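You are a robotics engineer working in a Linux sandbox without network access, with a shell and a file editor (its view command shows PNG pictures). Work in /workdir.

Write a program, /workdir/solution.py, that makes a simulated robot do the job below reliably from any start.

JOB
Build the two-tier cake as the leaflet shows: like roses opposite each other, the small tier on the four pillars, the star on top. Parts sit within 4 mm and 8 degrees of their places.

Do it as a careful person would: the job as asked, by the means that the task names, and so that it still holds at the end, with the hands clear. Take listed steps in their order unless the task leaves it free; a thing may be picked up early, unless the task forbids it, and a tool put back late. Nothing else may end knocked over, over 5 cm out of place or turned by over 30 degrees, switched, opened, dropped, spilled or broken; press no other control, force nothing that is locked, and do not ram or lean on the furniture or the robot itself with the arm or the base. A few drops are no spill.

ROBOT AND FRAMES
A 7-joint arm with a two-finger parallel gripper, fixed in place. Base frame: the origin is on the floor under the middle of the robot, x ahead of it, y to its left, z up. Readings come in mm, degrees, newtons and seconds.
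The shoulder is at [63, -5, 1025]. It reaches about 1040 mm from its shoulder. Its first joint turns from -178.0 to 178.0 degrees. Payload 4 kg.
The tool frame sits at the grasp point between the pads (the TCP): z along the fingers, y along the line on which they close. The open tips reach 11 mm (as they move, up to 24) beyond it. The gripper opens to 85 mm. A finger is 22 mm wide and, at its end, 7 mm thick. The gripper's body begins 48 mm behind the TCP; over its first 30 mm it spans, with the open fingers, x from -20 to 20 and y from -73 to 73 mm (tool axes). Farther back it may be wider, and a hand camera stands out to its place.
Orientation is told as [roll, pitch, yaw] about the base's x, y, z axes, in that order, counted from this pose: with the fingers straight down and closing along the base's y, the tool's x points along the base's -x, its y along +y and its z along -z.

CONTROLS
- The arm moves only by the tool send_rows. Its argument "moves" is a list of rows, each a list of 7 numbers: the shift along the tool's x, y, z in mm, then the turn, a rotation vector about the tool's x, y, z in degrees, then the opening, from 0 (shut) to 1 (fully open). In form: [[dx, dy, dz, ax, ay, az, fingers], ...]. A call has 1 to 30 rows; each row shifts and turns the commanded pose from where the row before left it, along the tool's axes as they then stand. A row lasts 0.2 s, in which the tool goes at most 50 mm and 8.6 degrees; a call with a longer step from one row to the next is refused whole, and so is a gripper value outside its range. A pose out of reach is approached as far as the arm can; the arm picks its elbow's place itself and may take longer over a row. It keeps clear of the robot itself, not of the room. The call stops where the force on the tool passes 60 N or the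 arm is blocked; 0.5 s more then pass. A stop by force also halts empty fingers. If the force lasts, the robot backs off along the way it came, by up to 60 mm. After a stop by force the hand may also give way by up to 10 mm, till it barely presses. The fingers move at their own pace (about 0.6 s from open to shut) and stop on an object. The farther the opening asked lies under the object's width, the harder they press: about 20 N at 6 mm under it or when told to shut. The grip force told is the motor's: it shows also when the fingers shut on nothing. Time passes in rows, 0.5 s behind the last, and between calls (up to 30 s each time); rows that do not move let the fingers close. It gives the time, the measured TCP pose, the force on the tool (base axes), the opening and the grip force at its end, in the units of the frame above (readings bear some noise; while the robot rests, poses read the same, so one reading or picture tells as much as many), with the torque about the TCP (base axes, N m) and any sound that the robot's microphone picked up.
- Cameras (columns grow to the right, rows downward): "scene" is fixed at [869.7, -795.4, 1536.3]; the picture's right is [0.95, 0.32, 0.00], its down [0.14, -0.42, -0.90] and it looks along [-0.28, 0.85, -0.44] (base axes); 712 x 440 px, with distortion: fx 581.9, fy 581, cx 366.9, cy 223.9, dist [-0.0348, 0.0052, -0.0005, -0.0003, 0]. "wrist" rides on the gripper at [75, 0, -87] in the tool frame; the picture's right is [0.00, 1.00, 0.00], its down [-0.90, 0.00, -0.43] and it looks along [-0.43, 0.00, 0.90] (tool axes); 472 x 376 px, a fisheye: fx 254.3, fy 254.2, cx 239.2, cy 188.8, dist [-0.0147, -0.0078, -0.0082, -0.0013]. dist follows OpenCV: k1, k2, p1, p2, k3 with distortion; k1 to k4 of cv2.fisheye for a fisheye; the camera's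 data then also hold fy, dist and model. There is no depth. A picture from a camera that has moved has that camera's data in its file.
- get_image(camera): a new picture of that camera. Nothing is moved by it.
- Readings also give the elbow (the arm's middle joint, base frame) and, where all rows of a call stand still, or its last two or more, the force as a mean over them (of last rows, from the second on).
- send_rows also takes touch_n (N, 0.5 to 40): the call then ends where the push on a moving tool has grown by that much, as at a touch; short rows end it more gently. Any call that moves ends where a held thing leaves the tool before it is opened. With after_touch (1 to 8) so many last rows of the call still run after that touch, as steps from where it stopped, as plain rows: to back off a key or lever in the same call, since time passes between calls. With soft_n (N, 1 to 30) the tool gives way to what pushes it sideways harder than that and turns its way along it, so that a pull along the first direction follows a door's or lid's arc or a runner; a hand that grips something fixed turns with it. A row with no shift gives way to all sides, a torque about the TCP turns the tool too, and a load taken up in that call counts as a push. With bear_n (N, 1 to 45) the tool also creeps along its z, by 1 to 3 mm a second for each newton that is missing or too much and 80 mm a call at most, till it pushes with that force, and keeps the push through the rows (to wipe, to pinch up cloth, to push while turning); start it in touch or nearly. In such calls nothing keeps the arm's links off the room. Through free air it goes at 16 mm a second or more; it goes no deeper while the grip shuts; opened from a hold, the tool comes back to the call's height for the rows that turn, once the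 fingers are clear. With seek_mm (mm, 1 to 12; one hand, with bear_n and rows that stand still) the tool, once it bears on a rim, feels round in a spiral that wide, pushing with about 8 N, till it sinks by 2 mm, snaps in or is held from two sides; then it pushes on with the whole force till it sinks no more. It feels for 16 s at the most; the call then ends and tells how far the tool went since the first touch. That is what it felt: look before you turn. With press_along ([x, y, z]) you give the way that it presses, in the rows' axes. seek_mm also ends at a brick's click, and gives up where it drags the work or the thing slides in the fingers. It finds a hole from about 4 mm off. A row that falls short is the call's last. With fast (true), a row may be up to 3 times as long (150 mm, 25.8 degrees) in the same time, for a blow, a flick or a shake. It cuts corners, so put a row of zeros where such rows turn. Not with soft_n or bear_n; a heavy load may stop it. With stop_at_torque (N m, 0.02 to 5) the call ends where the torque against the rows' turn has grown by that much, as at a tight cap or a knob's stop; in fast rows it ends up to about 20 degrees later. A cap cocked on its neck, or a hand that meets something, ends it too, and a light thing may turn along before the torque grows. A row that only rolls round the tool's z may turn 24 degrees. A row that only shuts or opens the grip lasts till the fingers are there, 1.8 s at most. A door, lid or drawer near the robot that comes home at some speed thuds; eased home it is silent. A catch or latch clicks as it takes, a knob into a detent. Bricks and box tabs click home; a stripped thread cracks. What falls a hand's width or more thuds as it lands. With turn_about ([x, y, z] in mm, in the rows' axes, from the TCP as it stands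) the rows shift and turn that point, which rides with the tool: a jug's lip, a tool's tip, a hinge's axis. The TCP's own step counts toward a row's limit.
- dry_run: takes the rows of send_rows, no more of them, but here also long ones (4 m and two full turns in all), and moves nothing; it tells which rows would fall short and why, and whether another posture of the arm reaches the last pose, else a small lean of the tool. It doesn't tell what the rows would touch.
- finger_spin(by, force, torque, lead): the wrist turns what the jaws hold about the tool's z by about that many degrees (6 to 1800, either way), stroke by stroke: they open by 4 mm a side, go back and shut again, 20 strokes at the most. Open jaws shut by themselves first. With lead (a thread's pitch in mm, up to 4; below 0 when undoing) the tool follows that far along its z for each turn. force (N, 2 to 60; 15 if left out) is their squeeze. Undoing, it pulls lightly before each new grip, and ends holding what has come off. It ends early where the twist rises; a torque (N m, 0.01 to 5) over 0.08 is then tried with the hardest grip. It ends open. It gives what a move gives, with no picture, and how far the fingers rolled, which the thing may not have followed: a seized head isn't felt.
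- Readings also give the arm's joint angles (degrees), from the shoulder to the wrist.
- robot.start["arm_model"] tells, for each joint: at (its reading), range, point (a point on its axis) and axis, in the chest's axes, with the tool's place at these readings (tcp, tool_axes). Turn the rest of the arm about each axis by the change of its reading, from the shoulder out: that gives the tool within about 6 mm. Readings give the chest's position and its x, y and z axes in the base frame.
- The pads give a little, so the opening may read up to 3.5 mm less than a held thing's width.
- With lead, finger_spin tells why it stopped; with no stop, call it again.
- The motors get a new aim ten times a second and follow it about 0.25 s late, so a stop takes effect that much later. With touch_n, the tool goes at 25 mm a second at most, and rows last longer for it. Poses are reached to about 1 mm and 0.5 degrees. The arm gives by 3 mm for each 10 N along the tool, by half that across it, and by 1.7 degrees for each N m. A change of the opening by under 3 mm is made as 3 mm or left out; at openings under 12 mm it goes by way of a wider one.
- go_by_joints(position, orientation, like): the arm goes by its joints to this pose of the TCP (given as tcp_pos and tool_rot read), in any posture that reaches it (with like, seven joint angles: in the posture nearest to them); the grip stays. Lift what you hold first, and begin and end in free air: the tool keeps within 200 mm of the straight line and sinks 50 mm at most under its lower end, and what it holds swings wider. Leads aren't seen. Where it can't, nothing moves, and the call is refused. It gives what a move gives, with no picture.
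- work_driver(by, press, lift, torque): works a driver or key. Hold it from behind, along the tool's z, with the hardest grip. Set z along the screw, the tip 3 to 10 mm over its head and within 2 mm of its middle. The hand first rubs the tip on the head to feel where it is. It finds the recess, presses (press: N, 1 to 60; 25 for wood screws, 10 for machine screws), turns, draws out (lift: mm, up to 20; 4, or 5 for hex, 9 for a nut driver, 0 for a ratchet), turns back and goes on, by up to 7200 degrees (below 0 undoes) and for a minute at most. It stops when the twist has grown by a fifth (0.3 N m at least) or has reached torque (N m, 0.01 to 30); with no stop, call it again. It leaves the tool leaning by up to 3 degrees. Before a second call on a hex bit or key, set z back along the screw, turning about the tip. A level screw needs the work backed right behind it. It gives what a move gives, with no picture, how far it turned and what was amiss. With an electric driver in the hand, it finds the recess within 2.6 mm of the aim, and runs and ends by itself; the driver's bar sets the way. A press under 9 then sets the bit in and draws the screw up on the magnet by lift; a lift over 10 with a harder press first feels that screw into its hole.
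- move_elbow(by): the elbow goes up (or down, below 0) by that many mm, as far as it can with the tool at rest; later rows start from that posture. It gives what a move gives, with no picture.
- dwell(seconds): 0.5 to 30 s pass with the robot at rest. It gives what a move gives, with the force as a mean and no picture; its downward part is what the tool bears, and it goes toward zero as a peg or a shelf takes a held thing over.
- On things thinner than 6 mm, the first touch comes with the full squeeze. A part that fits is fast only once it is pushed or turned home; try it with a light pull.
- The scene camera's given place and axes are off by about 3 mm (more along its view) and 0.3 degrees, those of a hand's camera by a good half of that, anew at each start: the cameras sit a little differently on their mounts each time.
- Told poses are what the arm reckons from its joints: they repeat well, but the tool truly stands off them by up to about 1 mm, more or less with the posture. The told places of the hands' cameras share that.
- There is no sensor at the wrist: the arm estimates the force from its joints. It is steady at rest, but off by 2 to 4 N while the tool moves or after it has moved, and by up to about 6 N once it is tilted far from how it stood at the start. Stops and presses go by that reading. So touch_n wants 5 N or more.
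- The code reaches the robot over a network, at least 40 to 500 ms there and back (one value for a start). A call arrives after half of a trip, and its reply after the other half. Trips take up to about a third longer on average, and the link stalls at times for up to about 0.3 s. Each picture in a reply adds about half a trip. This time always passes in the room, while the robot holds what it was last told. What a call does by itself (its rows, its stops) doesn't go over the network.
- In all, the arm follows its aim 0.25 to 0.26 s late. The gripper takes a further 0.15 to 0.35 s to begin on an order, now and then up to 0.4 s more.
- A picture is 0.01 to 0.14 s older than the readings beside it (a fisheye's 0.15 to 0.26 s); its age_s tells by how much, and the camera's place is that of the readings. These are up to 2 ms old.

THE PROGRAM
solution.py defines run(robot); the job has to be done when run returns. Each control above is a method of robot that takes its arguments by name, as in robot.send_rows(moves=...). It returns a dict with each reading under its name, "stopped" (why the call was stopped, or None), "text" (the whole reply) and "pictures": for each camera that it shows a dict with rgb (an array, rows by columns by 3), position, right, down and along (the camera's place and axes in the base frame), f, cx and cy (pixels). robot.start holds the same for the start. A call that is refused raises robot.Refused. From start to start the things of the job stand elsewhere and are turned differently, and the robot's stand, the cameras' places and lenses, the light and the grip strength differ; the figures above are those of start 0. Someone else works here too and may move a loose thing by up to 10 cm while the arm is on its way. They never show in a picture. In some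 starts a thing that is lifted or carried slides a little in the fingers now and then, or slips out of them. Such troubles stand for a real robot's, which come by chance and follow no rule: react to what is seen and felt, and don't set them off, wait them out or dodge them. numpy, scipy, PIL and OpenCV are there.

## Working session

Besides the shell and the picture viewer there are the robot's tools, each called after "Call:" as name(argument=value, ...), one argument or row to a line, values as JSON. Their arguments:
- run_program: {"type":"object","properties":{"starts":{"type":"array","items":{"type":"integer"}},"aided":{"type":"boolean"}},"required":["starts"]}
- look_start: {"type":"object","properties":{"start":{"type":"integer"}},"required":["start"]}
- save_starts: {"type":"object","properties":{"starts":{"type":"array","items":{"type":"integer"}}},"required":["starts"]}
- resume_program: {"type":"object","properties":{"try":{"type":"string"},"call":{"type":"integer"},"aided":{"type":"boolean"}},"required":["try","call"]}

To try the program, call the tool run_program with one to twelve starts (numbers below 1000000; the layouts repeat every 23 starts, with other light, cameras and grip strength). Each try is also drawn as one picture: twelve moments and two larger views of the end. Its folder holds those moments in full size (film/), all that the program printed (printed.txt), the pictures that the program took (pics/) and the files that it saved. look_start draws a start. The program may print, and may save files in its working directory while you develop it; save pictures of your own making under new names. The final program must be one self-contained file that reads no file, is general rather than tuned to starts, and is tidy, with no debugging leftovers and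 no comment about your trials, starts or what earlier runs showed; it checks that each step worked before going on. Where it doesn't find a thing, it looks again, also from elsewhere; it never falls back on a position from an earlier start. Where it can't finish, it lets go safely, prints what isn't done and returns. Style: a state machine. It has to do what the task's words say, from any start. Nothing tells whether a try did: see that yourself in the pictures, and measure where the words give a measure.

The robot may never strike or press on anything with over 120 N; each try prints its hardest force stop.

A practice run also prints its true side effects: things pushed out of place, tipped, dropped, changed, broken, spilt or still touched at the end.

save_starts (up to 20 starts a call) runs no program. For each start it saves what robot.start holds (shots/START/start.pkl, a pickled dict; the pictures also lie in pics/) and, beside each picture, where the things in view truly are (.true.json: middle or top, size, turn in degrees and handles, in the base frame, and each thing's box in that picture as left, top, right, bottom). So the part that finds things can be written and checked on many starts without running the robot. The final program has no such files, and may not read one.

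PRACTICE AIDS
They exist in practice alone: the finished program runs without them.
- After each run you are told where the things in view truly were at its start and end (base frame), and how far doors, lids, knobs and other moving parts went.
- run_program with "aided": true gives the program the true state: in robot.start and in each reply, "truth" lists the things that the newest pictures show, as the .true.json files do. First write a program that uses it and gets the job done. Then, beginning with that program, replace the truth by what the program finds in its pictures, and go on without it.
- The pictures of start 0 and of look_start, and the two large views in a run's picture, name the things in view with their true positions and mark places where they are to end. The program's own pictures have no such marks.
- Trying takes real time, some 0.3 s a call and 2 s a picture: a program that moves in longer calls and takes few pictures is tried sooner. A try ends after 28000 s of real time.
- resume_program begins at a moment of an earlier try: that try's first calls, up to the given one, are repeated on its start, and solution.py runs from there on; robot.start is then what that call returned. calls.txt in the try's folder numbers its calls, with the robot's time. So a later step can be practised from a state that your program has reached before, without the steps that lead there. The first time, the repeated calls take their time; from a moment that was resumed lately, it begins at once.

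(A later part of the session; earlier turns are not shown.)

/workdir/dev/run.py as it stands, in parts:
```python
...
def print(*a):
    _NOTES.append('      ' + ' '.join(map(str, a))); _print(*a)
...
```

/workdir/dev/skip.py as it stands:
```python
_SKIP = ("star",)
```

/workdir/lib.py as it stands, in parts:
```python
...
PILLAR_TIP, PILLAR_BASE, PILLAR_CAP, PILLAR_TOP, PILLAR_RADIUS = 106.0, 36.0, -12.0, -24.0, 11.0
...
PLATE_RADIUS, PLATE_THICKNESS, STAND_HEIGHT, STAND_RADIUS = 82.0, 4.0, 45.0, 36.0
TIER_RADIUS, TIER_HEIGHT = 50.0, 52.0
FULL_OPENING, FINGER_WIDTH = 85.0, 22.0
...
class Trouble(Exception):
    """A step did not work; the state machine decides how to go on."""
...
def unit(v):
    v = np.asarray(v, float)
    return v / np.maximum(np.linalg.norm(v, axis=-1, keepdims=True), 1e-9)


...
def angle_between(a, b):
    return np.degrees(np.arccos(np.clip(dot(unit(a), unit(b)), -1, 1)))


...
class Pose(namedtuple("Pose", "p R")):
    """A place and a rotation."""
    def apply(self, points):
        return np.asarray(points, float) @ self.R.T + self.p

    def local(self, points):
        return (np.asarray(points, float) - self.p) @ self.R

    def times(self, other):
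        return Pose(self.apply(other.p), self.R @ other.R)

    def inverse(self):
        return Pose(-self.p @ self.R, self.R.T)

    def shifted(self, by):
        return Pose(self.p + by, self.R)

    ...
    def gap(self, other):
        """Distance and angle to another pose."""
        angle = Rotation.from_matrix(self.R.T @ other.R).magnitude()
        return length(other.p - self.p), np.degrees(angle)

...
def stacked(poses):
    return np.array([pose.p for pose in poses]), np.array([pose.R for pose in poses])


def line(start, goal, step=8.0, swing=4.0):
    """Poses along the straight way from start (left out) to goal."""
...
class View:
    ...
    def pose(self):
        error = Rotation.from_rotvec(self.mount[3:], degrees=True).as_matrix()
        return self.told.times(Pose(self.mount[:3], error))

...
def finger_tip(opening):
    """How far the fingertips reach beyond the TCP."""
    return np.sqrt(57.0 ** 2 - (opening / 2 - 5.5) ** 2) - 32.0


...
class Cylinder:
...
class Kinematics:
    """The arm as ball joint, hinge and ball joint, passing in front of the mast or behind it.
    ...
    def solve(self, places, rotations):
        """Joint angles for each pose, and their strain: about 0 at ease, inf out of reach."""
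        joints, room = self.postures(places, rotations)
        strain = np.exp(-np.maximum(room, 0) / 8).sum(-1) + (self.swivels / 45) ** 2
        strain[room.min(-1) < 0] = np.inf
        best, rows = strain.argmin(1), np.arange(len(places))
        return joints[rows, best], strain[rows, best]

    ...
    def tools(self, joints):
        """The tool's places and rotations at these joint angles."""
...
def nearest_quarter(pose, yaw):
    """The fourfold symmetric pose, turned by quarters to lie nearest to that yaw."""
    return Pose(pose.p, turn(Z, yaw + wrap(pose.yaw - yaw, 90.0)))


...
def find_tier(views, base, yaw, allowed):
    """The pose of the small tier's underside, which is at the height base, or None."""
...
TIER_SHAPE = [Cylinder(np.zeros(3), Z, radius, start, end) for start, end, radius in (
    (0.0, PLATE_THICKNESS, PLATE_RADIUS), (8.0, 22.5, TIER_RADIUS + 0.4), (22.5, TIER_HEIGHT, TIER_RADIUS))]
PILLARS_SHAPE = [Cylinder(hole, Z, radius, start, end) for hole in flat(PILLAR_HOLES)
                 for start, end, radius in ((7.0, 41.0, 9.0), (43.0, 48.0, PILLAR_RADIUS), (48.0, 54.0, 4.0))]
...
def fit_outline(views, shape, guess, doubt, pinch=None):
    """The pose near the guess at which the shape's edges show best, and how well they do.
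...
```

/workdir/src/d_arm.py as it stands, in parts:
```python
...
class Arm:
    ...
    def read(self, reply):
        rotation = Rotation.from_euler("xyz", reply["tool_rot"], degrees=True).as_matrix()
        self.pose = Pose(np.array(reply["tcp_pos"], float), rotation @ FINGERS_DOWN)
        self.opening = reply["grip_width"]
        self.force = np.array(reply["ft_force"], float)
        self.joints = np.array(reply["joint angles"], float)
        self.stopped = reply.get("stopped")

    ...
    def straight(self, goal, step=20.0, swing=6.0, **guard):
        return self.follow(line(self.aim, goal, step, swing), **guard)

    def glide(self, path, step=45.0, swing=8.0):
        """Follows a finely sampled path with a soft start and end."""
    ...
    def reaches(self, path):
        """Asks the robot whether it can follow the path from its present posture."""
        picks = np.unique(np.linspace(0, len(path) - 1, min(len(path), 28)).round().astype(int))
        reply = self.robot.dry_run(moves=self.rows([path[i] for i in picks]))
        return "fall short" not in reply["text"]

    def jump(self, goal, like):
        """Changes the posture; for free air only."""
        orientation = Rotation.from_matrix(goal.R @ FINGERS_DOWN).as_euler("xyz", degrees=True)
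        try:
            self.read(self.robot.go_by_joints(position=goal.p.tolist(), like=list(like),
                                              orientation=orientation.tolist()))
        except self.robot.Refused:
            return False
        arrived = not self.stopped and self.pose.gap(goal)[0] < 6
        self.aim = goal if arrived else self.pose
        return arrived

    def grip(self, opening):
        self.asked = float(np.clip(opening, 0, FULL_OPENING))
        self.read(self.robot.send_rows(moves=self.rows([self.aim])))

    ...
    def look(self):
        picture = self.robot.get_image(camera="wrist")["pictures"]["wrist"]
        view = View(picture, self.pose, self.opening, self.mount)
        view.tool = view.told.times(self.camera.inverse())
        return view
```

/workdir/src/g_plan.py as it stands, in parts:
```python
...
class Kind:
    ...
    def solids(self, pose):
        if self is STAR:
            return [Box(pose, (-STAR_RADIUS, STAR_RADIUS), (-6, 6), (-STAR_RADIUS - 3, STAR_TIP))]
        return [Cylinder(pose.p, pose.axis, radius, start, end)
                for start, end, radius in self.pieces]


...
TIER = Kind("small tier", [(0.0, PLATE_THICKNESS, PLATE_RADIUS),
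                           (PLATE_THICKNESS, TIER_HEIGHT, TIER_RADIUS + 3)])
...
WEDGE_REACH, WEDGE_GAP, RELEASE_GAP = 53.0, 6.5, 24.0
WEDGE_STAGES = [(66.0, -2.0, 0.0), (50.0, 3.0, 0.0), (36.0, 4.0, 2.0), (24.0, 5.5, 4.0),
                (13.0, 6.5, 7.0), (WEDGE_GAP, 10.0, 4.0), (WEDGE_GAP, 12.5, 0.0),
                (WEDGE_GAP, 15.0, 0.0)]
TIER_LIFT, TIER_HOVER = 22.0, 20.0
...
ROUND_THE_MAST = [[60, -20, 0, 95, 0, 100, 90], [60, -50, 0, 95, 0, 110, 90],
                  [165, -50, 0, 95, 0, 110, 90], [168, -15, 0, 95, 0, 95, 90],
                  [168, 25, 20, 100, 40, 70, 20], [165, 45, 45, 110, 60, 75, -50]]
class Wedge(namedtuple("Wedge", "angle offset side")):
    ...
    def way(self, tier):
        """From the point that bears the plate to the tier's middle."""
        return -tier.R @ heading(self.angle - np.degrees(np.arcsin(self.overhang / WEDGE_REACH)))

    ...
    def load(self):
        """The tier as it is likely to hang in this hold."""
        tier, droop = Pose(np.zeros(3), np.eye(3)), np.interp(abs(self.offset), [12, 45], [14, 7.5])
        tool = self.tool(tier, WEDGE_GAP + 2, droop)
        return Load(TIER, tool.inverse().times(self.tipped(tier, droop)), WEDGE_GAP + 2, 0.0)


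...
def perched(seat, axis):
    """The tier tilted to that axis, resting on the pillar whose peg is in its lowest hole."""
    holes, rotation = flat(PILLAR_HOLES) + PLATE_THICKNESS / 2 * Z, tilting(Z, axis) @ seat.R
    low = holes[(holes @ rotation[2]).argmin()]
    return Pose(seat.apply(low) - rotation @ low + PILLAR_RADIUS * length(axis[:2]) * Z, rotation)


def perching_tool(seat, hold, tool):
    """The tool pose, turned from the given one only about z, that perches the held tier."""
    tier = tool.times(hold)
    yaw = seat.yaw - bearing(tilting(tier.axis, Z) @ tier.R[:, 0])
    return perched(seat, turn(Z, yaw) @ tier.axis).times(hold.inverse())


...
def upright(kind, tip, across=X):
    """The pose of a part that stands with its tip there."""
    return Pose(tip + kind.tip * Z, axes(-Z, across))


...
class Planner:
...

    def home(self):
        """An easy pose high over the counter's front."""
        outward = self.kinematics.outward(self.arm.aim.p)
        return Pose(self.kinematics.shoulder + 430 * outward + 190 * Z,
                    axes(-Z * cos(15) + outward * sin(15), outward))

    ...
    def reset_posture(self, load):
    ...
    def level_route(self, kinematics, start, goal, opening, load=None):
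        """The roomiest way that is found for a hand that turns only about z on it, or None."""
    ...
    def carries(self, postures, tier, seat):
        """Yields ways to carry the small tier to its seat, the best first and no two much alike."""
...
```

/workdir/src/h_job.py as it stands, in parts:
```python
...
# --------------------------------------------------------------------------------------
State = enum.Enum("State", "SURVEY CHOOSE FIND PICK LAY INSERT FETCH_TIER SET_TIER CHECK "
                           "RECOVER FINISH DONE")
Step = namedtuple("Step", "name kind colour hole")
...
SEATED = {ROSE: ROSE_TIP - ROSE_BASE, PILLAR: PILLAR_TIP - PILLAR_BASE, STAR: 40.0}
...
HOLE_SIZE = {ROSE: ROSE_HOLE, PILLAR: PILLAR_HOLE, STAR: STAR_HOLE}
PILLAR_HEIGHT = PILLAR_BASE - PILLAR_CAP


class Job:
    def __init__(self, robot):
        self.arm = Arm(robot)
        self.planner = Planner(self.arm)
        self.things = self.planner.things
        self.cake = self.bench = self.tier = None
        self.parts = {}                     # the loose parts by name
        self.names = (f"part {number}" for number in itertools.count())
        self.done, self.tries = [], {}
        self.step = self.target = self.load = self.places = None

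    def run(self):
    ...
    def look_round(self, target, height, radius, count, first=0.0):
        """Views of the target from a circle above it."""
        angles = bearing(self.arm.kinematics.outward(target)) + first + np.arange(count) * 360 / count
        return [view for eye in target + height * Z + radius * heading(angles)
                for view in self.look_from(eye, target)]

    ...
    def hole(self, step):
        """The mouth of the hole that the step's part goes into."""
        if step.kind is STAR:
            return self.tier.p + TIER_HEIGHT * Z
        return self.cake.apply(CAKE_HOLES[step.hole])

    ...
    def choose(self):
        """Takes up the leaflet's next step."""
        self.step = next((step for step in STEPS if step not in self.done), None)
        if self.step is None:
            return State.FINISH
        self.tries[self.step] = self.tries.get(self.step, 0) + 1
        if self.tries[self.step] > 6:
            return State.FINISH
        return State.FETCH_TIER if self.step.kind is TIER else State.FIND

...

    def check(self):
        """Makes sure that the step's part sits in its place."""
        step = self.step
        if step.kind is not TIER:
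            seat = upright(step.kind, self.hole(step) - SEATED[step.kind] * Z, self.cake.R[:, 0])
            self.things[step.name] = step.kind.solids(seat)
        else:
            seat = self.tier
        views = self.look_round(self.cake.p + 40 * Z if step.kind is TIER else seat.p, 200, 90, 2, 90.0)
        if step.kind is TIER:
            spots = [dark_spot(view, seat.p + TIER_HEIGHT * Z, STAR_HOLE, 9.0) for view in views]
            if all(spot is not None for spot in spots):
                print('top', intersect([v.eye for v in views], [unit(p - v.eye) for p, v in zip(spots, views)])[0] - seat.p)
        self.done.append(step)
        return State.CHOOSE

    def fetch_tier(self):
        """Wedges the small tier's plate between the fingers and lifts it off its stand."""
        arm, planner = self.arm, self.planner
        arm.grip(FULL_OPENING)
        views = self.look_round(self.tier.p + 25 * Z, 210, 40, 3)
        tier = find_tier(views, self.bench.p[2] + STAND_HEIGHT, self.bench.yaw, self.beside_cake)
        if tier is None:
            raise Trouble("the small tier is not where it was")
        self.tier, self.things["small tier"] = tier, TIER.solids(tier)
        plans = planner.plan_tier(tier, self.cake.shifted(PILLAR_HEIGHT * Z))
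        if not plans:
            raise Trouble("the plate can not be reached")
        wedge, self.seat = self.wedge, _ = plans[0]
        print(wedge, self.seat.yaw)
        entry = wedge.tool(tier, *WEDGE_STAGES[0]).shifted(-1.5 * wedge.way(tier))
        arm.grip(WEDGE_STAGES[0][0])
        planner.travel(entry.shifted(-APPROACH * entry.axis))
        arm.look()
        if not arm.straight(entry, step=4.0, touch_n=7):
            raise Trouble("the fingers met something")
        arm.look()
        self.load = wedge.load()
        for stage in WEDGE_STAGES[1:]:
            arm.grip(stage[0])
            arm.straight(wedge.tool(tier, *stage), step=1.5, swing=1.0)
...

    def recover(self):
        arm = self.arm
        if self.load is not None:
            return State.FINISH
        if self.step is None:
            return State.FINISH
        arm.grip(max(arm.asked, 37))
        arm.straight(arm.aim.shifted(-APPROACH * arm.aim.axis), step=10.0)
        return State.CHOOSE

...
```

```bash
cd /workdir && python3 - <<'E'
s=open('src/h_job.py').read()
s=s.replace('''State = enum.Enum("State", "SURVEY CHOOSE FIND PICK LAY INSERT FETCH_TIER SET_TIER CHECK "
                           "RECOVER FINISH DONE")''','''State = enum.Enum("State", "SURVEY CHOOSE FIND PICK LAY INSERT CHECK REACH_TIER LIFT_TIER SET_TIER "
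                           "SEAT_TIER RECOVER FINISH DONE")''')
s=s.replace("        self.step = self.target = self.load = self.places = None\n","        self.step = self.target = self.load = self.places = self.carry = None\n")
s=s.replace("return State.FETCH_TIER if","return State.REACH_TIER if")
a=s.index('    def check(self):'); b=s.index('    def recover(self):')
s=s[:a]+'''    def check(self):
        """Makes sure that the step's part sits in its place."""
        step = self.step
        seat = upright(step.kind, self.hole(step) - SEATED[step.kind] * Z, self.cake.R[:, 0])
        self.things[step.name] = step.kind.solids(seat)
        views = self.look_round(seat.p, 200, 90, 2, 90.0)
        self.done.append(step)
        return State.CHOOSE

    # ---- the small tier -----------------------------------------------------------------
    def note_tier(self, pose):
        self.tier, self.things["small tier"] = pose, TIER.solids(pose)

    def enter_gate(self, carry):
        """Takes the posture in which the hand lies level for that carry."""
        self.planner.reset_posture(None)
        self.carry = carry
        for joints in ROUND_THE_MAST * carry.kinematics.behind + [carry.gate]:
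            if not self.arm.hop(joints):
                raise Trouble("the arm can not take the posture for the small tier")

    def leave_gate(self):
        """Goes back from a level pose, clear of the plate, to the usual posture."""
        arm, planner, carry = self.arm, self.planner, self.carry
        top = Pose(*carry.kinematics.tools(carry.gate))
        if arm.aim.p[2] < top.p[2] - 60 and arm.aim.gap(top)[1] < 120:
            path = planner.level_route(carry.kinematics, arm.aim, top, arm.opening)
            arm.glide(path or line(arm.aim, arm.aim.shifted(150 * Z)), step=25.0, swing=4.0)
        for joints in ROUND_THE_MAST[::-1] * carry.kinematics.behind:
            arm.hop(joints)
        home = planner.home(self.cake.p)
        arm.jump(home, arm.kinematics.solve(*stacked([home]))[0][0])
        self.carry = None

    def reach_tier(self):
        """Measures the small tier and brings the level hand beside its plate."""
        arm, planner = self.arm, self.planner
        arm.grip(FULL_OPENING)
        views = self.look_round(self.tier.p + 25 * Z, 210, 40, 3, 60.0 * self.tries[self.step])
        tier = find_tier(views, self.bench.p[2] + STAND_HEIGHT, self.bench.yaw, self.beside_cake)
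        if tier is None:
            raise Trouble("the small tier is not where it was")
        self.note_tier(tier)
        self.things["stand"] = [Cylinder(tier.p, Z, STAND_RADIUS + 4, -STAND_HEIGHT, 0)]
        postures = [Kinematics(arm.robot.start, 90.0, 0.0, behind) for behind in (False, True)]
        arm.grip(WEDGE_STAGES[0][0])
        for carry in itertools.islice(planner.carries(postures, tier, self.seat()), 6):
            print(carry.wedge, carry.kinematics.behind, round(carry.seat.yaw))
            self.enter_gate(carry)
            end = carry.wedge.tool(carry.seat, RELEASE_GAP, -1.2)
            onward = [carry.wedge.tool(tier, *stage) for stage in WEDGE_STAGES[::2]]
            onward += carry.way_over[::4] + [end, carry.way_out[0]]
            if (arm.reaches(carry.way_in) and arm.glide(carry.way_in, step=25.0, swing=4.0)
                    and arm.reaches(onward)):
                return State.LIFT_TIER
            self.leave_gate()
        raise Trouble("the plate can not be reached")

    def seat(self):
        return self.cake.shifted(PILLAR_HEIGHT * Z)

    def lift_tier(self):
        """Wedges the plate between the fingers and lifts the tier off its stand."""
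        arm, wedge = self.arm, self.carry.wedge
        seen, score = fit_outline([arm.look()], TIER_SHAPE, self.tier, (3, 3, 1.5, 0.3, 0.3))
        print('side', seen.p - self.tier.p, round(score, 2))
        if score < CLEAR_OUTLINE:
            raise Trouble("the small tier has moved")
        tier = Pose(seen.p, self.tier.R)
        entry = wedge.tool(tier, *WEDGE_STAGES[0]).shifted(-1.5 * wedge.way(tier))
        if not arm.straight(entry, step=4.0, touch_n=8):
            raise Trouble("the fingers met something")
        self.load = wedge.load()
        for stage in WEDGE_STAGES[1:]:
            arm.grip(stage[0])
            arm.straight(wedge.tool(tier, *stage), step=1.5, swing=1.0)
        arm.straight(arm.aim.shifted(TIER_LIFT * Z), step=4.0)
        self.measure_hold(arm.look())
        del self.things["small tier"]
        return State.SET_TIER

    def measure_hold(self, view):
        """Measures how the tier hangs, counted from the commanded pose."""
        tier, score = fit_outline([view], TIER_SHAPE, self.arm.aim.times(self.load.hold),
                                  (3, 3, 1.5, 4, 4), view.tool)
        print('hold', tier.apply(26 * Z), round(angle_between(tier.axis, Z), 1), round(score, 2), self.arm.squeeze, self.arm.opening)
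        if score < CLEAR_OUTLINE:
            raise Trouble("the small tier does not hang in the fingers as it should")
        self.load = self.load._replace(hold=self.arm.aim.inverse().times(tier))

    def set_tier(self):
        """Lowers the plate's far hole over its peg, then tips the plate down onto the others."""
        arm, carry = self.arm, self.carry
        if not arm.glide(carry.way_over, step=12.0, swing=2.0):
            raise Trouble("the arm did not arrive over the pillars")
        for height in (17.0, 0.0):
            view = arm.look()
            self.measure_hold(view)
            cake, score = fit_outline([view], PILLARS_SHAPE, self.cake, (2, 2, 1.5, 0.1, 0.1))
            print('pillars', cake.p - self.cake.p, round(score, 2))
            seat = carry.seat.shifted((cake.p - self.cake.p) * (score > FAINT_OUTLINE))
            tool = perching_tool(seat, self.load.hold, arm.aim)
            arm.straight(tool.shifted(17.0 * Z), step=3.0, swing=1.0)
        arm.straight(tool, step=1.5)
        arm.look()
        tier, lower = tool.times(self.load.hold), -np.sign(tool.R[2, 1]) * Y
        borne = tier.local(tool.apply(finger_tip(WEDGE_GAP) * Z + self.load.width / 2 * lower)) * [1, 1, 0]
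        for opening, share in ((WEDGE_GAP, 0.6), (14.0, 0.3), (RELEASE_GAP, 0.0)):
            arm.grip(opening)
            place = perched(seat, unit(Z + share * (tier.axis - Z))).apply(borne)
            arm.straight(Pose(place - tool.R @ (finger_tip(opening) * Z + opening / 2 * lower), tool.R), step=1.5)
            arm.look()
        self.load = None
        self.note_tier(carry.seat)
        arm.straight(arm.aim.shifted(-2.5 * Z))
        nominal = carry.wedge.tool(carry.seat, RELEASE_GAP, -1.2)
        arm.straight(arm.aim.shifted(carry.way_out[0].p - nominal.p), step=5.0)
        self.leave_gate()
        return State.SEAT_TIER

    def seat_tier(self):
        """Checks that the plate lies on the pillars' caps."""
        arm, seat = self.arm, nearest_quarter(self.seat(), self.tier.yaw)
        arm.grip(FULL_OPENING)
        views = self.look_round(seat.p + TIER_HEIGHT * Z, 170, 70, 3)
        tier, score = fit_outline(views, TIER_SHAPE, seat.shifted(4 * Z), (4, 4, 5, 4, 4))
        print('seat', tier.p - seat.p, round(angle_between(tier.axis, Z), 1), round(score, 2))
        self.note_tier(Pose(tier.p, seat.R))
        self.done.append(self.step)
        return State.CHOOSE

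'''+s[b:]
s=s.replace('''        if self.step is None:
            return State.FINISH
        arm.grip(max''','''        if self.step is None:
            return State.FINISH
        if self.carry is not None:
            self.leave_gate()
            return State.CHOOSE
        arm.grip(max''')
s=s.replace("PILLAR_HEIGHT = PILLAR_BASE - PILLAR_CAP\n","PILLAR_HEIGHT = PILLAR_BASE - PILLAR_CAP\nCLEAR_OUTLINE, FAINT_OUTLINE = 0.33, 0.22\n")
open('src/h_job.py','w').write(s)
s=open('src/g_plan.py').read()
s=s.replace('''    def home(self):
        """An easy pose high over the counter's front."""
        outward = self.kinematics.outward(self.arm.aim.p)''','''    def home(self, towards=None):
        """An easy pose high over the counter's front."""
        outward = self.kinematics.outward(self.arm.aim.p if towards is None else towards)''')
open('src/g_plan.py','w').write(s)
s=open('src/d_arm.py').read()
s=s.replace('''        self.opening = reply["grip_width"]
''','''        self.opening, self.squeeze = reply["grip_width"], reply["grip_force"]
''')
s=s.replace('''    def grip(self''','''    def hop(self, joints):
        return self.jump(Pose(*self.kinematics.tools(joints)), joints)

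    def grip(self''').replace("like=list(like)","like=[float(v) for v in like]")
open('src/d_arm.py','w').write(s)
E
echo '_SKIP=("back pink rose","left yellow rose","right yellow rose","front pink rose")' > dev/skip.py; ./mk.sh dev/hooks.py dev/skip.py dev/run.py
```

```text
(no output)
```

Call:
run_program(
  starts=[0,11],
  aided=true,
)

```text
start 0: the program ran to its end; ended at 348 s after 267 calls; force stops 0; side effects: none; picture: runs/033_start0/film.png
truly, at the start (base frame, mm): large cake tier middle [472.0, 375.0, 891.0], turned -41.0 degrees; small cake tier middle [256.0, 503.0, 921.0], turned -45.0 degrees; cake pillar middle [559.0, 201.0, 920.0], turned -45.0 degrees; pink sugar rose middle [568.0, 54.0, 863.0], turned -121.0 degrees; cake pillar middle [595.0, 164.0, 920.0], turned -45.0 degrees; pink sugar rose middle [688.0, 231.0, 863.0], turned -135.0 degrees; cake pillar middle [682.0, 80.0, 920.0], turned -45.0 degrees; yellow sugar rose middle [714.0, 163.0, 863.0], turned 116.0 degrees; cake pillar middle [717.0, 42.0, 920.0], turned -45.0 degrees; yellow sugar rose middle [659.0, 16.0, 880.0], turned -45.0 degrees; star topper middle [638.0, 120.0, 904.0], turned -45.0 degrees
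truly, at the end (base frame, mm): large cake tier middle [472.0, 374.0, 891.0], turned -41.0 degrees; small cake tier middle [473.0, 375.0, 1006.0], turned -41.0 degrees; pink sugar rose middle [568.0, 54.0, 863.0], turned -121.0 degrees; cake pillar middle [538.0, 379.0, 927.0], turned -86.0 degrees; pink sugar rose middle [688.0, 231.0, 863.0], turned -135.0 degrees; cake pillar middle [406.0, 370.0, 927.0], turned 6.0 degrees; yellow sugar rose middle [714.0, 163.0, 863.0], turned 116.0 degrees; cake pillar middle [477.0, 309.0, 927.0], turned -5.0 degrees; yellow sugar rose middle [659.0, 16.0, 880.0], turned -45.0 degrees; star topper middle [472.0, 376.0, 1034.0], turned -42.0 degrees; cake leaflet middle [701.0, 517.0, 983.0], turned -41.0 degrees
tilt 0.4 hole [ 0.2 -0.1 -0. ]
depth 65.92530973539237
tilt 0.4 hole [ 0.5  0.1 -0. ]
depth 65.00524789704343
tilt 1.1 hole [-0.2  0.6 -0. ]
tilt 0.1 hole [-0.1  0.5 -0. ]
   call 124 stopped in row 19: the force on the tool changed by as much as was ask [] [-1.1, 0.5, 1.1]
depth 32.4779435666685
tilt 1.2 hole [-0.2  0.3 -0. ]
tilt 0.3 hole [-0.3  0.6 -0. ]
depth 65.7396194510186
Wedge(angle=np.float64(324.0), offset=-19, side=1) False -41
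side [3.7 0.8 0.1] 0.55
hold [257.8 514.9 953.8] 11.0 0.57 12.4 7.0
hold [ 469.1  384.9 1041.5] 11.6 0.51 12.1 7.0
pillars [3.2 0.3 0.1] 0.38
hold [ 473.2  380.1 1039. ] 11.5 0.53 11.9 7.0
pillars [3.  0.4 0.4] 0.37
seat [0.5 0.8 0.6] 0.3 0.49
tilt 0.9 hole [-1.   0.1  0. ]
depth 25.35440904744837
The cake is built.

start 11: the program ran to its end; ended at 422 s after 284 calls; force stops 0; side effects: none; picture: runs/033_start11/film.png
truly, at the start (base frame, mm): large cake tier middle [285.0, 339.0, 891.0], turned -43.0 degrees; small cake tier middle [79.0, 468.0, 921.0], turned -45.0 degrees; cake pillar middle [382.0, 165.0, 920.0], turned -45.0 degrees; pink sugar rose middle [508.0, -72.0, 874.0], turned -15.0 degrees; cake pillar middle [419.0, 129.0, 920.0], turned -45.0 degrees; pink sugar rose middle [457.0, 255.0, 863.0], turned 60.0 degrees; cake pillar middle [505.0, 45.0, 920.0], turned -45.0 degrees; yellow sugar rose middle [440.0, 23.0, 880.0], turned -45.0 degrees; cake pillar middle [540.0, 7.0, 920.0], turned -45.0 degrees; yellow sugar rose middle [531.0, 180.0, 863.0], turned -3.0 degrees; star topper middle [461.0, 84.0, 904.0], turned -45.0 degrees; fountain auger middle [556.0, -80.0, 928.0], turned -45.0 degrees; fountain column middle [620.0, -16.0, 930.0], turned -45.0 degrees
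truly, at the end (base frame, mm): large cake tier middle [285.0, 339.0, 891.0], turned -43.0 degrees; small cake tier middle [286.0, 339.0, 1006.0], turned -43.0 degrees; pink sugar rose middle [508.0, -72.0, 874.0], turned -15.0 degrees; cake pillar middle [351.0, 341.0, 927.0], turned -15.0 degrees; pink sugar rose middle [457.0, 255.0, 863.0], turned 60.0 degrees; cake pillar middle [219.0, 336.0, 927.0], turned 17.0 degrees; yellow sugar rose middle [440.0, 23.0, 880.0], turned -45.0 degrees; cake pillar middle [287.0, 272.0, 927.0], turned 0.0 degrees; yellow sugar rose middle [531.0, 180.0, 863.0], turned -3.0 degrees; star topper middle [287.0, 339.0, 1034.0], turned -44.0 degrees; cake leaflet middle [474.0, 525.0, 983.0], turned -38.0 degrees
tilt 0.0 hole [ 0.1 -0.2 -0. ]
depth 65.60332458834864
tilt 0.6 hole [-0.6 -0.2 -0. ]
depth 65.59589972097024
tilt 0.7 hole [-0.1  0.4 -0. ]
depth 64.32495391709688
tilt 1.9 hole [ 0.5  0.4 -0. ]
tilt 0.3 hole [-0.1 -0.  -0. ]
depth 64.15731155559627
small tier: no clear way to the next pose
Wedge(angle=np.float64(228.0), offset=-27, side=-1) True -43
side [-0.2 -0.3  0.1] 0.56
hold [ 83.9 469.6 963.9] 3.0 0.41 11.2 5.2
hold [ 288.5  339.7 1048.7] 3.2 0.47 11.3 5.2
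pillars [-0.4 -0.5  0.1] 0.36
hold [ 285.8  338.6 1026.8] 2.9 0.45 11.0 5.2
pillars [ 1.  -0.3 -0.5] 0.38
seat [ 1.6 -0.4 -0.3] 0.0 0.5
tilt 1.2 hole [ 0.3  0.3 -0. ]
depth 25.545139002419774
The cake is built.
```

View /workdir/runs/033_start11/film.png

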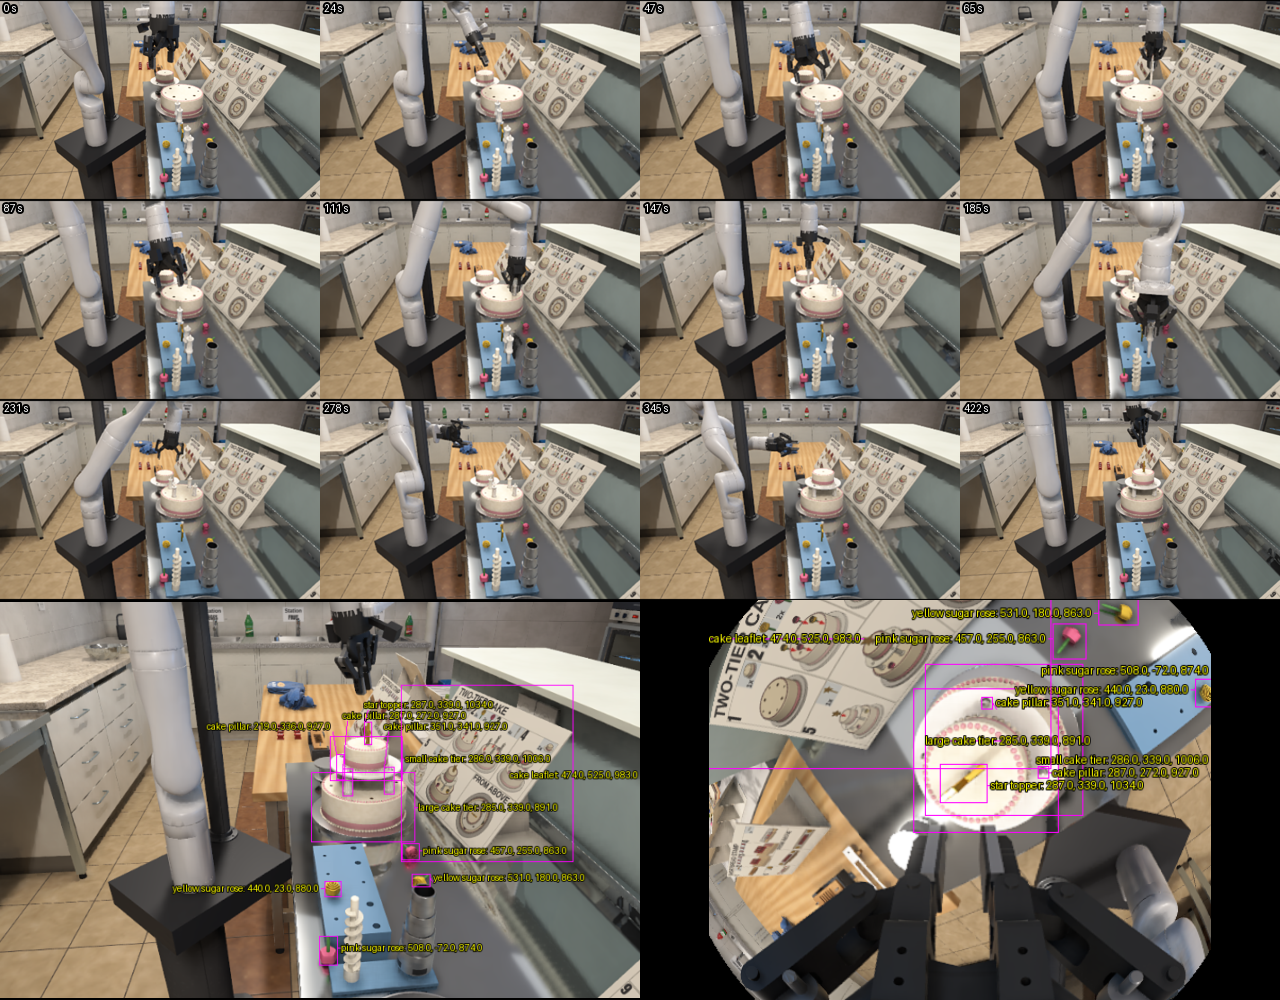

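```bash
cd /workdir; cat > t17.py <<'E'
from offline import *
import sys,re
for r in sys.argv[1:]:
    V=views(r); c=[v.call for v in V if v.step=='small tier' and ('lift' in v.tag or 'set_t' in v.tag)]
    for v in V:
        if v.call in c: print(v.n,v.call,v.tag.split('/')[-1],[(x['centre'],x['yaw'],x['tilt']) for x in v.truth or [] if 'small' in x['name']])
    print(' '.join('%s:%s/%s'%(l.split()[0],*re.search(r'w=(\S+) g=(\S+)',l).groups()) for l in open(r+'/moves.txt') if c[0]<=int(l.split()[0])<=c[-1]))
E
python3 t17.py runs/033_start0 runs/033_start11; grep -A12 "small tier/choose" runs/033_start11/notes.txt | cut -c1-100 | head -20
```

```text
59 185 lift_tier [([256.0, 503.0, 921.0], -45.0, 0)]
60 202 lift_tier [([254.0, 515.0, 954.0], -45.0, 11)]
61 205 set_tier [([466.0, 386.0, 1040.0], -41.0, 11)]
62 207 set_tier [([471.0, 381.0, 1038.0], -40.0, 11)]
63 210 set_tier [([471.0, 381.0, 1020.0], -40.0, 11)]
64 213 set_tier [([472.0, 379.0, 1014.0], -41.0, 8)]
65 216 set_tier [([470.0, 377.0, 1010.0], -40.0, 4)]
66 219 set_tier [([472.0, 376.0, 1006.0], -41.0, 0)]
186:66.3/0.0 187:50.7/1.1 188:50.3/1.1 189:36.7/0.4 190:36.7/0.6 191:24.6/0.6 192:24.6/0.5 193:13.7/1.2 194:13.7/0.3 195:7.4/0.9 196:7.4/0.6 197:7.4/0.8 198:11.3/1.1 199:7.4/12.9 200:7.0/12.0 201:7.0/12.4 203:7.0/12.0 204:7.0/12.1 206:7.0/11.9 208:7.0/11.5 209:7.0/11.8 211:7.0/12.2 212:5.9/9.9 214:14.4/0.9 215:14.4/0.8 217:25.0/0.4 218:24.6/0.4
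59 198 lift_tier [([79.0, 468.0, 921.0], -45.0, 0)]
60 215 lift_tier [([85.0, 470.0, 963.0], -45.0, 3)]
61 217 set_tier [([290.0, 340.0, 1049.0], -44.0, 3)]
62 219 set_tier [([288.0, 339.0, 1027.0], -44.0, 3)]
63 222 set_tier [([289.0, 340.0, 1010.0], -44.0, 3)]
64 225 set_tier [([289.0, 340.0, 1008.0], -44.0, 2)]
65 228 set_tier [([288.0, 340.0, 1007.0], -43.0, 1)]
66 231 set_tier [([286.0, 339.0, 1006.0], -43.0, 0)]
199:65.9/0.1 200:50.3/0.6 201:50.3/0.9 202:36.3/0.8 203:36.3/1.4 204:24.1/0.6 205:23.7/0.6 206:13.3/0.9 207:12.9/0.8 208:6.3/1.2 209:6.7/2.0 210:6.3/1.6 211:8.5/6.8 212:8.5/6.3 213:8.9/8.5 214:5.2/11.2 216:5.2/11.3 218:5.2/11.0 220:5.2/11.1 221:4.8/11.1 223:4.8/10.6 224:4.8/10.8 226:14.1/0.1 227:14.4/1.1 229:24.1/0.0 230:24.4/0.4
small tier/choose c164 v55-55 cpu0 t208.1 
small tier/reach_tier c164 v55-56 cpu0 t219.9 
      small tier: no clear way to the next pose
small tier/recover c171 v56-56 cpu0 t222.6 
small tier/choose c173 v56-56 cpu0 t222.6 
      Wedge(angle=np.float64(228.0), offset=-27, side=-1) True -43
small tier/reach_tier c173 v56-59 cpu8 t281.4 
      side [-0.2 -0.3  0.1] 0.56
      hold [ 83.9 469.6 963.9] 3.0 0.41 11.2 5.2
small tier/lift_tier c197 v59-61 cpu1 t304.4 hold [-27.6   5.3  76.1] ax [0.0, -1.0, 0.05] w 5.2
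      hold [ 288.5  339.7 1048.7] 3.2 0.47 11.3 5.2
      pillars [-0.4 -0.5  0.1] 0.36
      hold [ 285.8  338.6 1026.8] 2.9 0.45 11.0 5.2
      pillars [ 1.  -0.3 -0.5] 0.38
small tier/set_tier c215 v61-67 cpu3 t369.4 
      seat [ 1.6 -0.4 -0.3] 0.0 0.5
small tier/seat_tier c241 v67-70 cpu1 t379.7 
```

```bash
cd /workdir && ls -l --time-style=full-iso runs/033_start0/printed.txt runs/033_start11/printed.txt runs/033_start0/solution.py runs/033_start11/solution.py runs/033_start0/pics/* | sed -n '1,2p;$p' ; ls -l --time-style=full-iso runs/033_start*/{printed.txt,film.png,views.pkl}; sed -n '/^18[3-9] /p;/^19[0-9] /p' runs/033_start0/calls.txt | cut -c1-110; grep -n "lift_tier" runs/033_start0/notes.txt; grep -E "^(195|196|197|198|199|200|201) " runs/033_start0/moves.txt | cut -c1-120; for r in 013 014 015 016 017 018 019 020 021 022 023 024 025; do echo == $r; tail -7 runs/${r}_*/printed.txt | cut -c1-100; done
```

```text
-rw-r--r-- 1 agent agent    276 1970-01-01 00:00:00.000000000 +0000 runs/033_start0/pics/000_scene.json
-rw-r--r-- 1 agent agent 517239 1970-01-01 00:00:00.000000000 +0000 runs/033_start0/pics/000_scene.png
-rw-r--r-- 1 agent agent 105310 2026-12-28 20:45:34.509843435 +0000 runs/033_start11/solution.py
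-rw-r--r-- 1 agent agent  1730551 1970-01-01 00:00:00.000000000 +0000 runs/033_start0/film.png
-rw-r--r-- 1 agent agent      762 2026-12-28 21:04:34.763723946 +0000 runs/033_start0/printed.txt
-rw-r--r-- 1 agent agent 43425881 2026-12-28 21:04:34.787723947 +0000 runs/033_start0/views.pkl
-rw-r--r-- 1 agent agent  1674738 1970-01-01 00:00:00.000000000 +0000 runs/033_start11/film.png
-rw-r--r-- 1 agent agent      681 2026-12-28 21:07:04.003730240 +0000 runs/033_start11/printed.txt
-rw-r--r-- 1 agent agent 43422543 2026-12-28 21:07:04.039730242 +0000 runs/033_start11/views.pkl
183 231.0 s send_rows
184 231.1 s dry_run
185 231.1 s get_image
186 234.0 s send_rows
187 235.2 s send_rows
188 236.3 s send_rows
189 237.3 s send_rows
190 238.9 s send_rows
191 240.0 s send_rows
192 241.2 s send_rows
193 242.3 s send_rows
194 243.9 s send_rows
195 245.0 s send_rows
196 246.6 s send_rows
197 247.3 s send_rows
198 250.7 s send_rows
199 251.4 s send_rows
38:small tier/lift_tier c184 v59-61 cpu1 t255.5 hold [ 18.7 -15.6  80.9] ax [0.02, 0.98, 0.19] w 7.0
195 send_rows n=1 {} t=245.0 p=[291.5, 431.9, 914.7] r=[83.1, -1.2, 8.9] F=[-1.1, -4.6, -3.0] T=[0.21, 0.19, -0.16] w=7.
196 send_rows n=5 {} t=246.6 p=[291.2, 431.9, 916.2] r=[85.9, -0.6, 9.0] F=[-0.8, -4.4, -3.8] T=[0.27, 0.27, -0.17] w=7.
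197 send_rows n=1 {} t=247.3 p=[291.2, 431.9, 916.1] r=[85.9, -0.6, 9.0] F=[-0.8, -4.4, -3.9] T=[0.27, 0.29, -0.18] w=7.
198 send_rows n=5 {} t=250.7 p=[291.7, 432.0, 919.8] r=[90.1, -0.2, 8.9] F=[-3.2, -1.7, -3.5] T=[0.21, 0.32, -0.41] w=11
199 send_rows n=1 {} t=251.4 p=[291.9, 431.8, 917.9] r=[89.6, -0.2, 8.8] F=[-3.9, -2.1, -2.4] T=[-0.04, 0.22, -0.46] w=7
200 send_rows n=4 {} t=252.8 p=[291.7, 432.8, 922.4] r=[89.5, -0.3, 8.8] F=[-3.4, -1.1, -5.9] T=[-0.02, 0.03, -0.41] w=7
201 send_rows n=7 {} t=255.5 p=[291.2, 434.0, 943.9] r=[90.0, -0.1, 8.9] F=[-2.0, -1.1, -4.3] T=[-0.35, 0.15, -0.34] w=7
== 013
== 014
== 015
== 016
32.0 [-3.2 -3.6 -2.5]
22.2 [-3.3 -3.4 -2.4]
13.7 [-3.8 -3.2 -2.6]
3.9 [-3.7 -2.7 -1.5]
5.9 [-2.2 -1.4 -5.7]
[{'name': 'small cake tier', 'centre': [255.0, 514.0, 939.0], 'size': [164.0, 164.0, 52.0], 'yaw': -
== 017
in [292.2 420.3 917. ] w 41.7 g 0.0 F [-3.1 -2.9 -1.1] [0.1, 0.12, -0.5] None [([256.0, 503.0, 921.0
32 [292.4 420.  916.7] w 32.0 g 0.9 F [-3.3 -3.6 -2.5] [0.09, 0.11, -0.58] None [([256.0, 505.0, 922
22 [292.4 419.9 916.5] w 22.2 g 1.0 F [-3.3 -3.4 -2.4] [0.11, 0.11, -0.57] None [([255.0, 507.0, 924
13 [292.4 419.8 917.4] w 13.7 g 1.0 F [-3.7 -3.2 -2.7] [0.14, 0.04, -0.58] None [([255.0, 509.0, 925
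4.5 [292.3 419.9 916.9] w 4.7 g 3.3 F [-3.7 -2.9 -1.6] [0.13, 0.05, -0.59] None [([255.0, 510.0, 927
== 018
32 [292.7 423.2 916.7] w 32.0 g 0.7 F [-3.3 -3.5 -2.4] [0.1, 0.08, -0.59] None [([256.0, 506.0, 922.
22 [292.6 423.3 917.4] w 22.2 g 1.0 F [-3.2 -3.3 -2.4] [0.14, 0.14, -0.56] None [([255.0, 508.0, 924
13 [292.7 423.1 917.1] w 13.7 g 0.7 F [-3.5 -3.1 -1.9] [0.05, 0.12, -0.59] None [([255.0, 509.0, 926
3.3 [292.  424.3 916.8] w 3.9 g 16.6 F [-4.1 -2.7 -1.1] [0.1, 0.11, -0.66] None [([255.0, 511.0, 926
rest [292.  424.3 916.9] w 3.5 g 16.7 F [-4.2 -2.7 -1.1] [0.11, 0.12, -0.64] None [([255.0, 511.0, 9
up [291.9 424.3 911. ] w 3.9 g 17.3 F [-3.9 -2.   3.6] [-0.81, 0.18, -0.46] None [([255.0, 511.0, 92
rest [291.9 424.3 911.1] w 3.9 g 16.6 F [-3.9 -2.3  3.9] [-0.87, 0.19, -0.47] None [([255.0, 511.0, 
== 019
in [291.6 428.3 916.6] w 13.3 g 0.8 F [-3.2 -3.3 -1.8] [-0.02, 0.05, -0.4] None [([254.0, 511.0, 925
4.6 [291.7 428.3 916.3] w 3.9 g 17.6 F [-3.1 -3.2 -0.7] [-0.01, 0.03, -0.38] None [([255.0, 513.0, 9
up [292.5 429.2 921.1] w 3.5 g 16.8 F [-3.2 -2.  -3.5] [-0.36, 0.1, -0.45] None [([256.0, 513.0, 934
up [292.2 428.9 927.2] w 3.5 g 16.8 F [-3.4 -2.3 -5.9] [-0.05, 0.12, -0.49] None [([255.0, 512.0, 94
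up [292.2 429.1 931.4] w 3.5 g 16.9 F [-2.3 -1.5 -5. ] [-0.34, 0.14, -0.34] None [([256.0, 511.0, 95
up [292.1 428.4 936.4] w 3.5 g 17.2 F [-2.9 -1.  -5. ] [-0.19, 0.24, -0.37] None [([255.0, 509.0, 96
rest [292.1 428.4 936.3] w 3.5 g 16.7 F [-2.9 -1.  -5. ] [-0.18, 0.22, -0.37] None [([255.0, 509.0, 
== 020
up [291.9 428.7 920.6] w 7.0 g 0.3 F [-2.3 -1.9 -1.8] [0.02, 0.14, -0.29] None [([253.0, 514.0, 928.
up [292.  428.7 924.7] w 8.2 g 2.3 F [-2.9 -1.3 -3.7] [0.08, 0.17, -0.26] None [([253.0, 515.0, 929.
up [291.7 429.  928.5] w 8.6 g 5.0 F [-2.7 -1.7 -2.5] [-0.3, 0.14, -0.41] None [([253.0, 516.0, 930.
up [291.5 428.7 932.3] w 9.8 g 7.0 F [-3.2 -0.4 -3.3] [-0.11, 0.18, -0.37] None [([253.0, 517.0, 931
up [291.8 429.  936.5] w 10.9 g 10.6 F [-2.8 -0.2 -3.9] [-0.21, 0.26, -0.44] None [([253.0, 517.0, 9
up [291.8 428.8 939.9] w 11.7 g 12.1 F [-1.7 -1.7 -4. ] [-0.32, 0.18, -0.13] None [([253.0, 517.0, 9
rest [291.9 428.8 939.8] w 11.7 g 12.1 F [-1.6 -1.7 -4. ] [-0.32, 0.2, -0.12] None [([253.0, 517.0, 
== 021
up [282.3 433.2 921. ] w 5.9 g 1.5 F [-0.7 -1.8 -3.8] [0.27, 0.19, -0.2] None [([253.0, 518.0, 928.0
up [282.9 433.5 926. ] w 7.4 g 3.3 F [-1.6 -1.  -2.5] [0.16, 0.18, -0.3] None [([254.0, 519.0, 929.0
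up [282.4 433.8 931. ] w 9.0 g 7.8 F [-2.1 -2.4 -5.6] [0.15, 0.24, -0.29] None [([253.0, 520.0, 930.
up [282.7 433.9 935.7] w 10.1 g 9.8 F [-1.6 -1.1 -5.3] [-0.04, 0.35, -0.37] None [([253.0, 521.0, 93
up [283.1 433.5 940.9] w 10.5 g 12.2 F [-2.9 -1.6 -6.8] [0.11, 0.3, -0.49] None [([253.0, 521.0, 934
up [283.2 433.6 945.9] w 10.5 g 12.4 F [-1.9 -0.8 -6.7] [0.22, 0.3, -0.28] None [([253.0, 521.0, 939
rest [283.2 433.6 946. ] w 10.5 g 12.0 F [-1.9 -0.8 -6.8] [0.23, 0.3, -0.29] None [([254.0, 521.0, 9
== 022
3 [283.2 433.5 945.9] w 7.0 g 14.7 F [-2.5 -0.9 -6. ] [0.05, 0.29, -0.31] None [([254.0, 522.0, 951.
rest [283.2 433.5 946. ] w 7.0 g 14.7 F [-2.5 -0.9 -6. ] [0.04, 0.28, -0.3] None [([254.0, 522.0, 95
== 023
3 [283.2 433.5 945.9] w 7.0 g 14.7 F [-2.5 -0.9 -6. ] [0.05, 0.29, -0.31] None [([254.0, 522.0, 951.
0 [283.3 433.5 946. ] w 7.0 g 14.1 F [-2.5 -0.9 -6. ] [0.06, 0.29, -0.32] None [([254.0, 522.0, 951.
rest [283.3 433.5 945.9] w 7.0 g 14.1 F [-2.5 -0.9 -6. ] [0.06, 0.29, -0.31] None [([254.0, 522.0, 9
rest [283.2 433.5 945.9] w 7.0 g 14.7 F [-2.5 -1.  -6.1] [0.07, 0.29, -0.31] None [([254.0, 522.0, 9
== 024
0 [283.4 433.4 946.1] w 5.9 g 18.9 F [-2.  -0.8 -6.8] [0.23, 0.32, -0.28] None [([254.0, 521.0, 956.
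rest [283.4 433.4 946.1] w 5.5 g 19.1 F [-2.  -0.8 -6.7] [0.22, 0.33, -0.29] None [([254.0, 521.0, 9
rest [283.4 433.4 946.1] w 5.5 g 18.9 F [-1.9 -0.9 -6.8] [0.22, 0.32, -0.28] None [([255.0, 521.0, 9
== 025
up [281.4 435.3 924.3] w 11.7 g 0.4 F [-3.9 -0.8 -2.4] [-0.1, 0.22, -0.41] None [([253.0, 514.0, 930
up [281.5 434.7 930.8] w 11.7 g 1.0 F [-2.6 -1.5 -1.8] [-0.11, 0.33, -0.43] None [([252.0, 516.0, 93
up [281.3 434.6 936.8] w 12.1 g 1.0 F [-2.5 -1.7 -2.5] [0.15, 0.36, -0.41] None [([251.0, 518.0, 933
7 [281.4 434.6 936.2] w 10.9 g 10.4 F [-3.1 -2.2 -0.7] [-0.12, 0.21, -0.35] None [([252.0, 519.0, 93
2.5 [281.5 434.5 936.6] w 4.3 g 14.5 F [-3.  -2.2 -0.9] [-0.07, 0.24, -0.35] None [([253.0, 517.0, 9
up [281.  434.7 966.2] w 4.3 g 15.3 F [-4.3 -1.1 -3.5] [-0.31, 0.17, -0.58] None [([252.0, 517.0, 98
rest [281.  434.7 966. ] w 4.3 g 14.4 F [-4.3 -1.1 -3.5] [-0.31, 0.18, -0.58] None [([252.0, 517.0, 
```

```bash
cd /workdir && grep -E "^(20[6-9]|21[0-6]|22[0-9]) " runs/033_start11/moves.txt | sed -E 's/ F=.* w=/ w=/; s/ j=.*//' ; sed -n '/^22[0-9] /p;/^23[0-5] /p' runs/032_start0/calls.txt | tr '\n' ' '; echo;  sed -n '/^22[0-9] /p;/^23[0-5] /p' runs/031_start0/calls.txt | tr '\n' ' '; grep -n "lift_tier" runs/033_start11/notes.txt
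```

```text
206 send_rows n=1 {} t=293.3 p=[6.1, 437.2, 916.9] r=[-86.0, 1.1, 93.2] w=13.3 g=0.9
207 send_rows n=5 {} t=295.0 p=[6.7, 437.2, 915.0] r=[-83.1, 1.9, 93.3] w=12.9 g=0.8
208 send_rows n=1 {} t=296.1 p=[6.8, 437.1, 914.6] r=[-83.4, 2.4, 93.3] w=6.3 g=1.2
209 send_rows n=5 {} t=297.7 p=[7.1, 437.4, 915.5] r=[-86.1, 1.3, 93.2] w=6.7 g=2.0
210 send_rows n=1 {} t=298.6 p=[7.1, 437.3, 915.5] r=[-86.1, 1.3, 93.2] w=6.3 g=1.6
211 send_rows n=5 {} t=300.1 p=[6.7, 437.6, 917.3] r=[-89.7, 0.1, 93.1] w=8.5 g=6.8
212 send_rows n=1 {} t=300.9 p=[6.8, 437.6, 917.4] r=[-89.7, 0.1, 93.2] w=8.5 g=6.3
213 send_rows n=4 {} t=302.4 p=[8.5, 437.9, 921.1] r=[-89.6, 0.1, 93.1] w=8.9 g=8.5
214 send_rows n=7 {} t=304.4 p=[8.1, 437.9, 943.5] r=[-90.1, 0.1, 93.2] w=5.2 g=11.2
216 send_rows n=30 {} t=311.3 p=[214.2, 306.0, 1029.4] r=[-89.8, 0.1, 94.8] w=5.2 g=11.3
220 send_rows n=2 {} t=315.8 p=[212.7, 305.4, 1007.2] r=[-89.8, 0.1, 94.8] w=5.2 g=11.1
221 send_rows n=13 {} t=319.0 p=[213.7, 305.0, 990.1] r=[-89.8, 0.1, 94.8] w=4.8 g=11.1
223 send_rows n=1 {} t=319.9 p=[213.6, 305.1, 990.1] r=[-89.8, 0.1, 94.8] w=4.8 g=10.6
224 send_rows n=3 {} t=321.1 p=[213.4, 305.3, 987.6] r=[-89.8, 0.1, 94.8] w=4.8 g=10.8
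226 send_rows n=1 {} t=322.5 p=[213.4, 305.3, 987.5] r=[-89.8, 0.1, 94.8] w=14.1 g=0.1
227 send_rows n=3 {} t=323.7 p=[213.6, 305.2, 989.2] r=[-89.7, 0.2, 94.8] w=14.4 g=1.1
229 send_rows n=1 {} t=325.0 p=[213.6, 305.2, 989.2] r=[-90.2, -0.1, 94.8] w=24.1 g=0.0
220 267.7 s get_image 221 269.9 s send_rows 222 269.9 s get_image 
220 267.6 s get_image 221 269.7 s send_rows 222 269.8 s get_image 40:small tier/lift_tier c197 v59-61 cpu1 t304.4 hold [-27.6   5.3  76.1] ax [0.0, -1.0, 0.05] w 5.2
```

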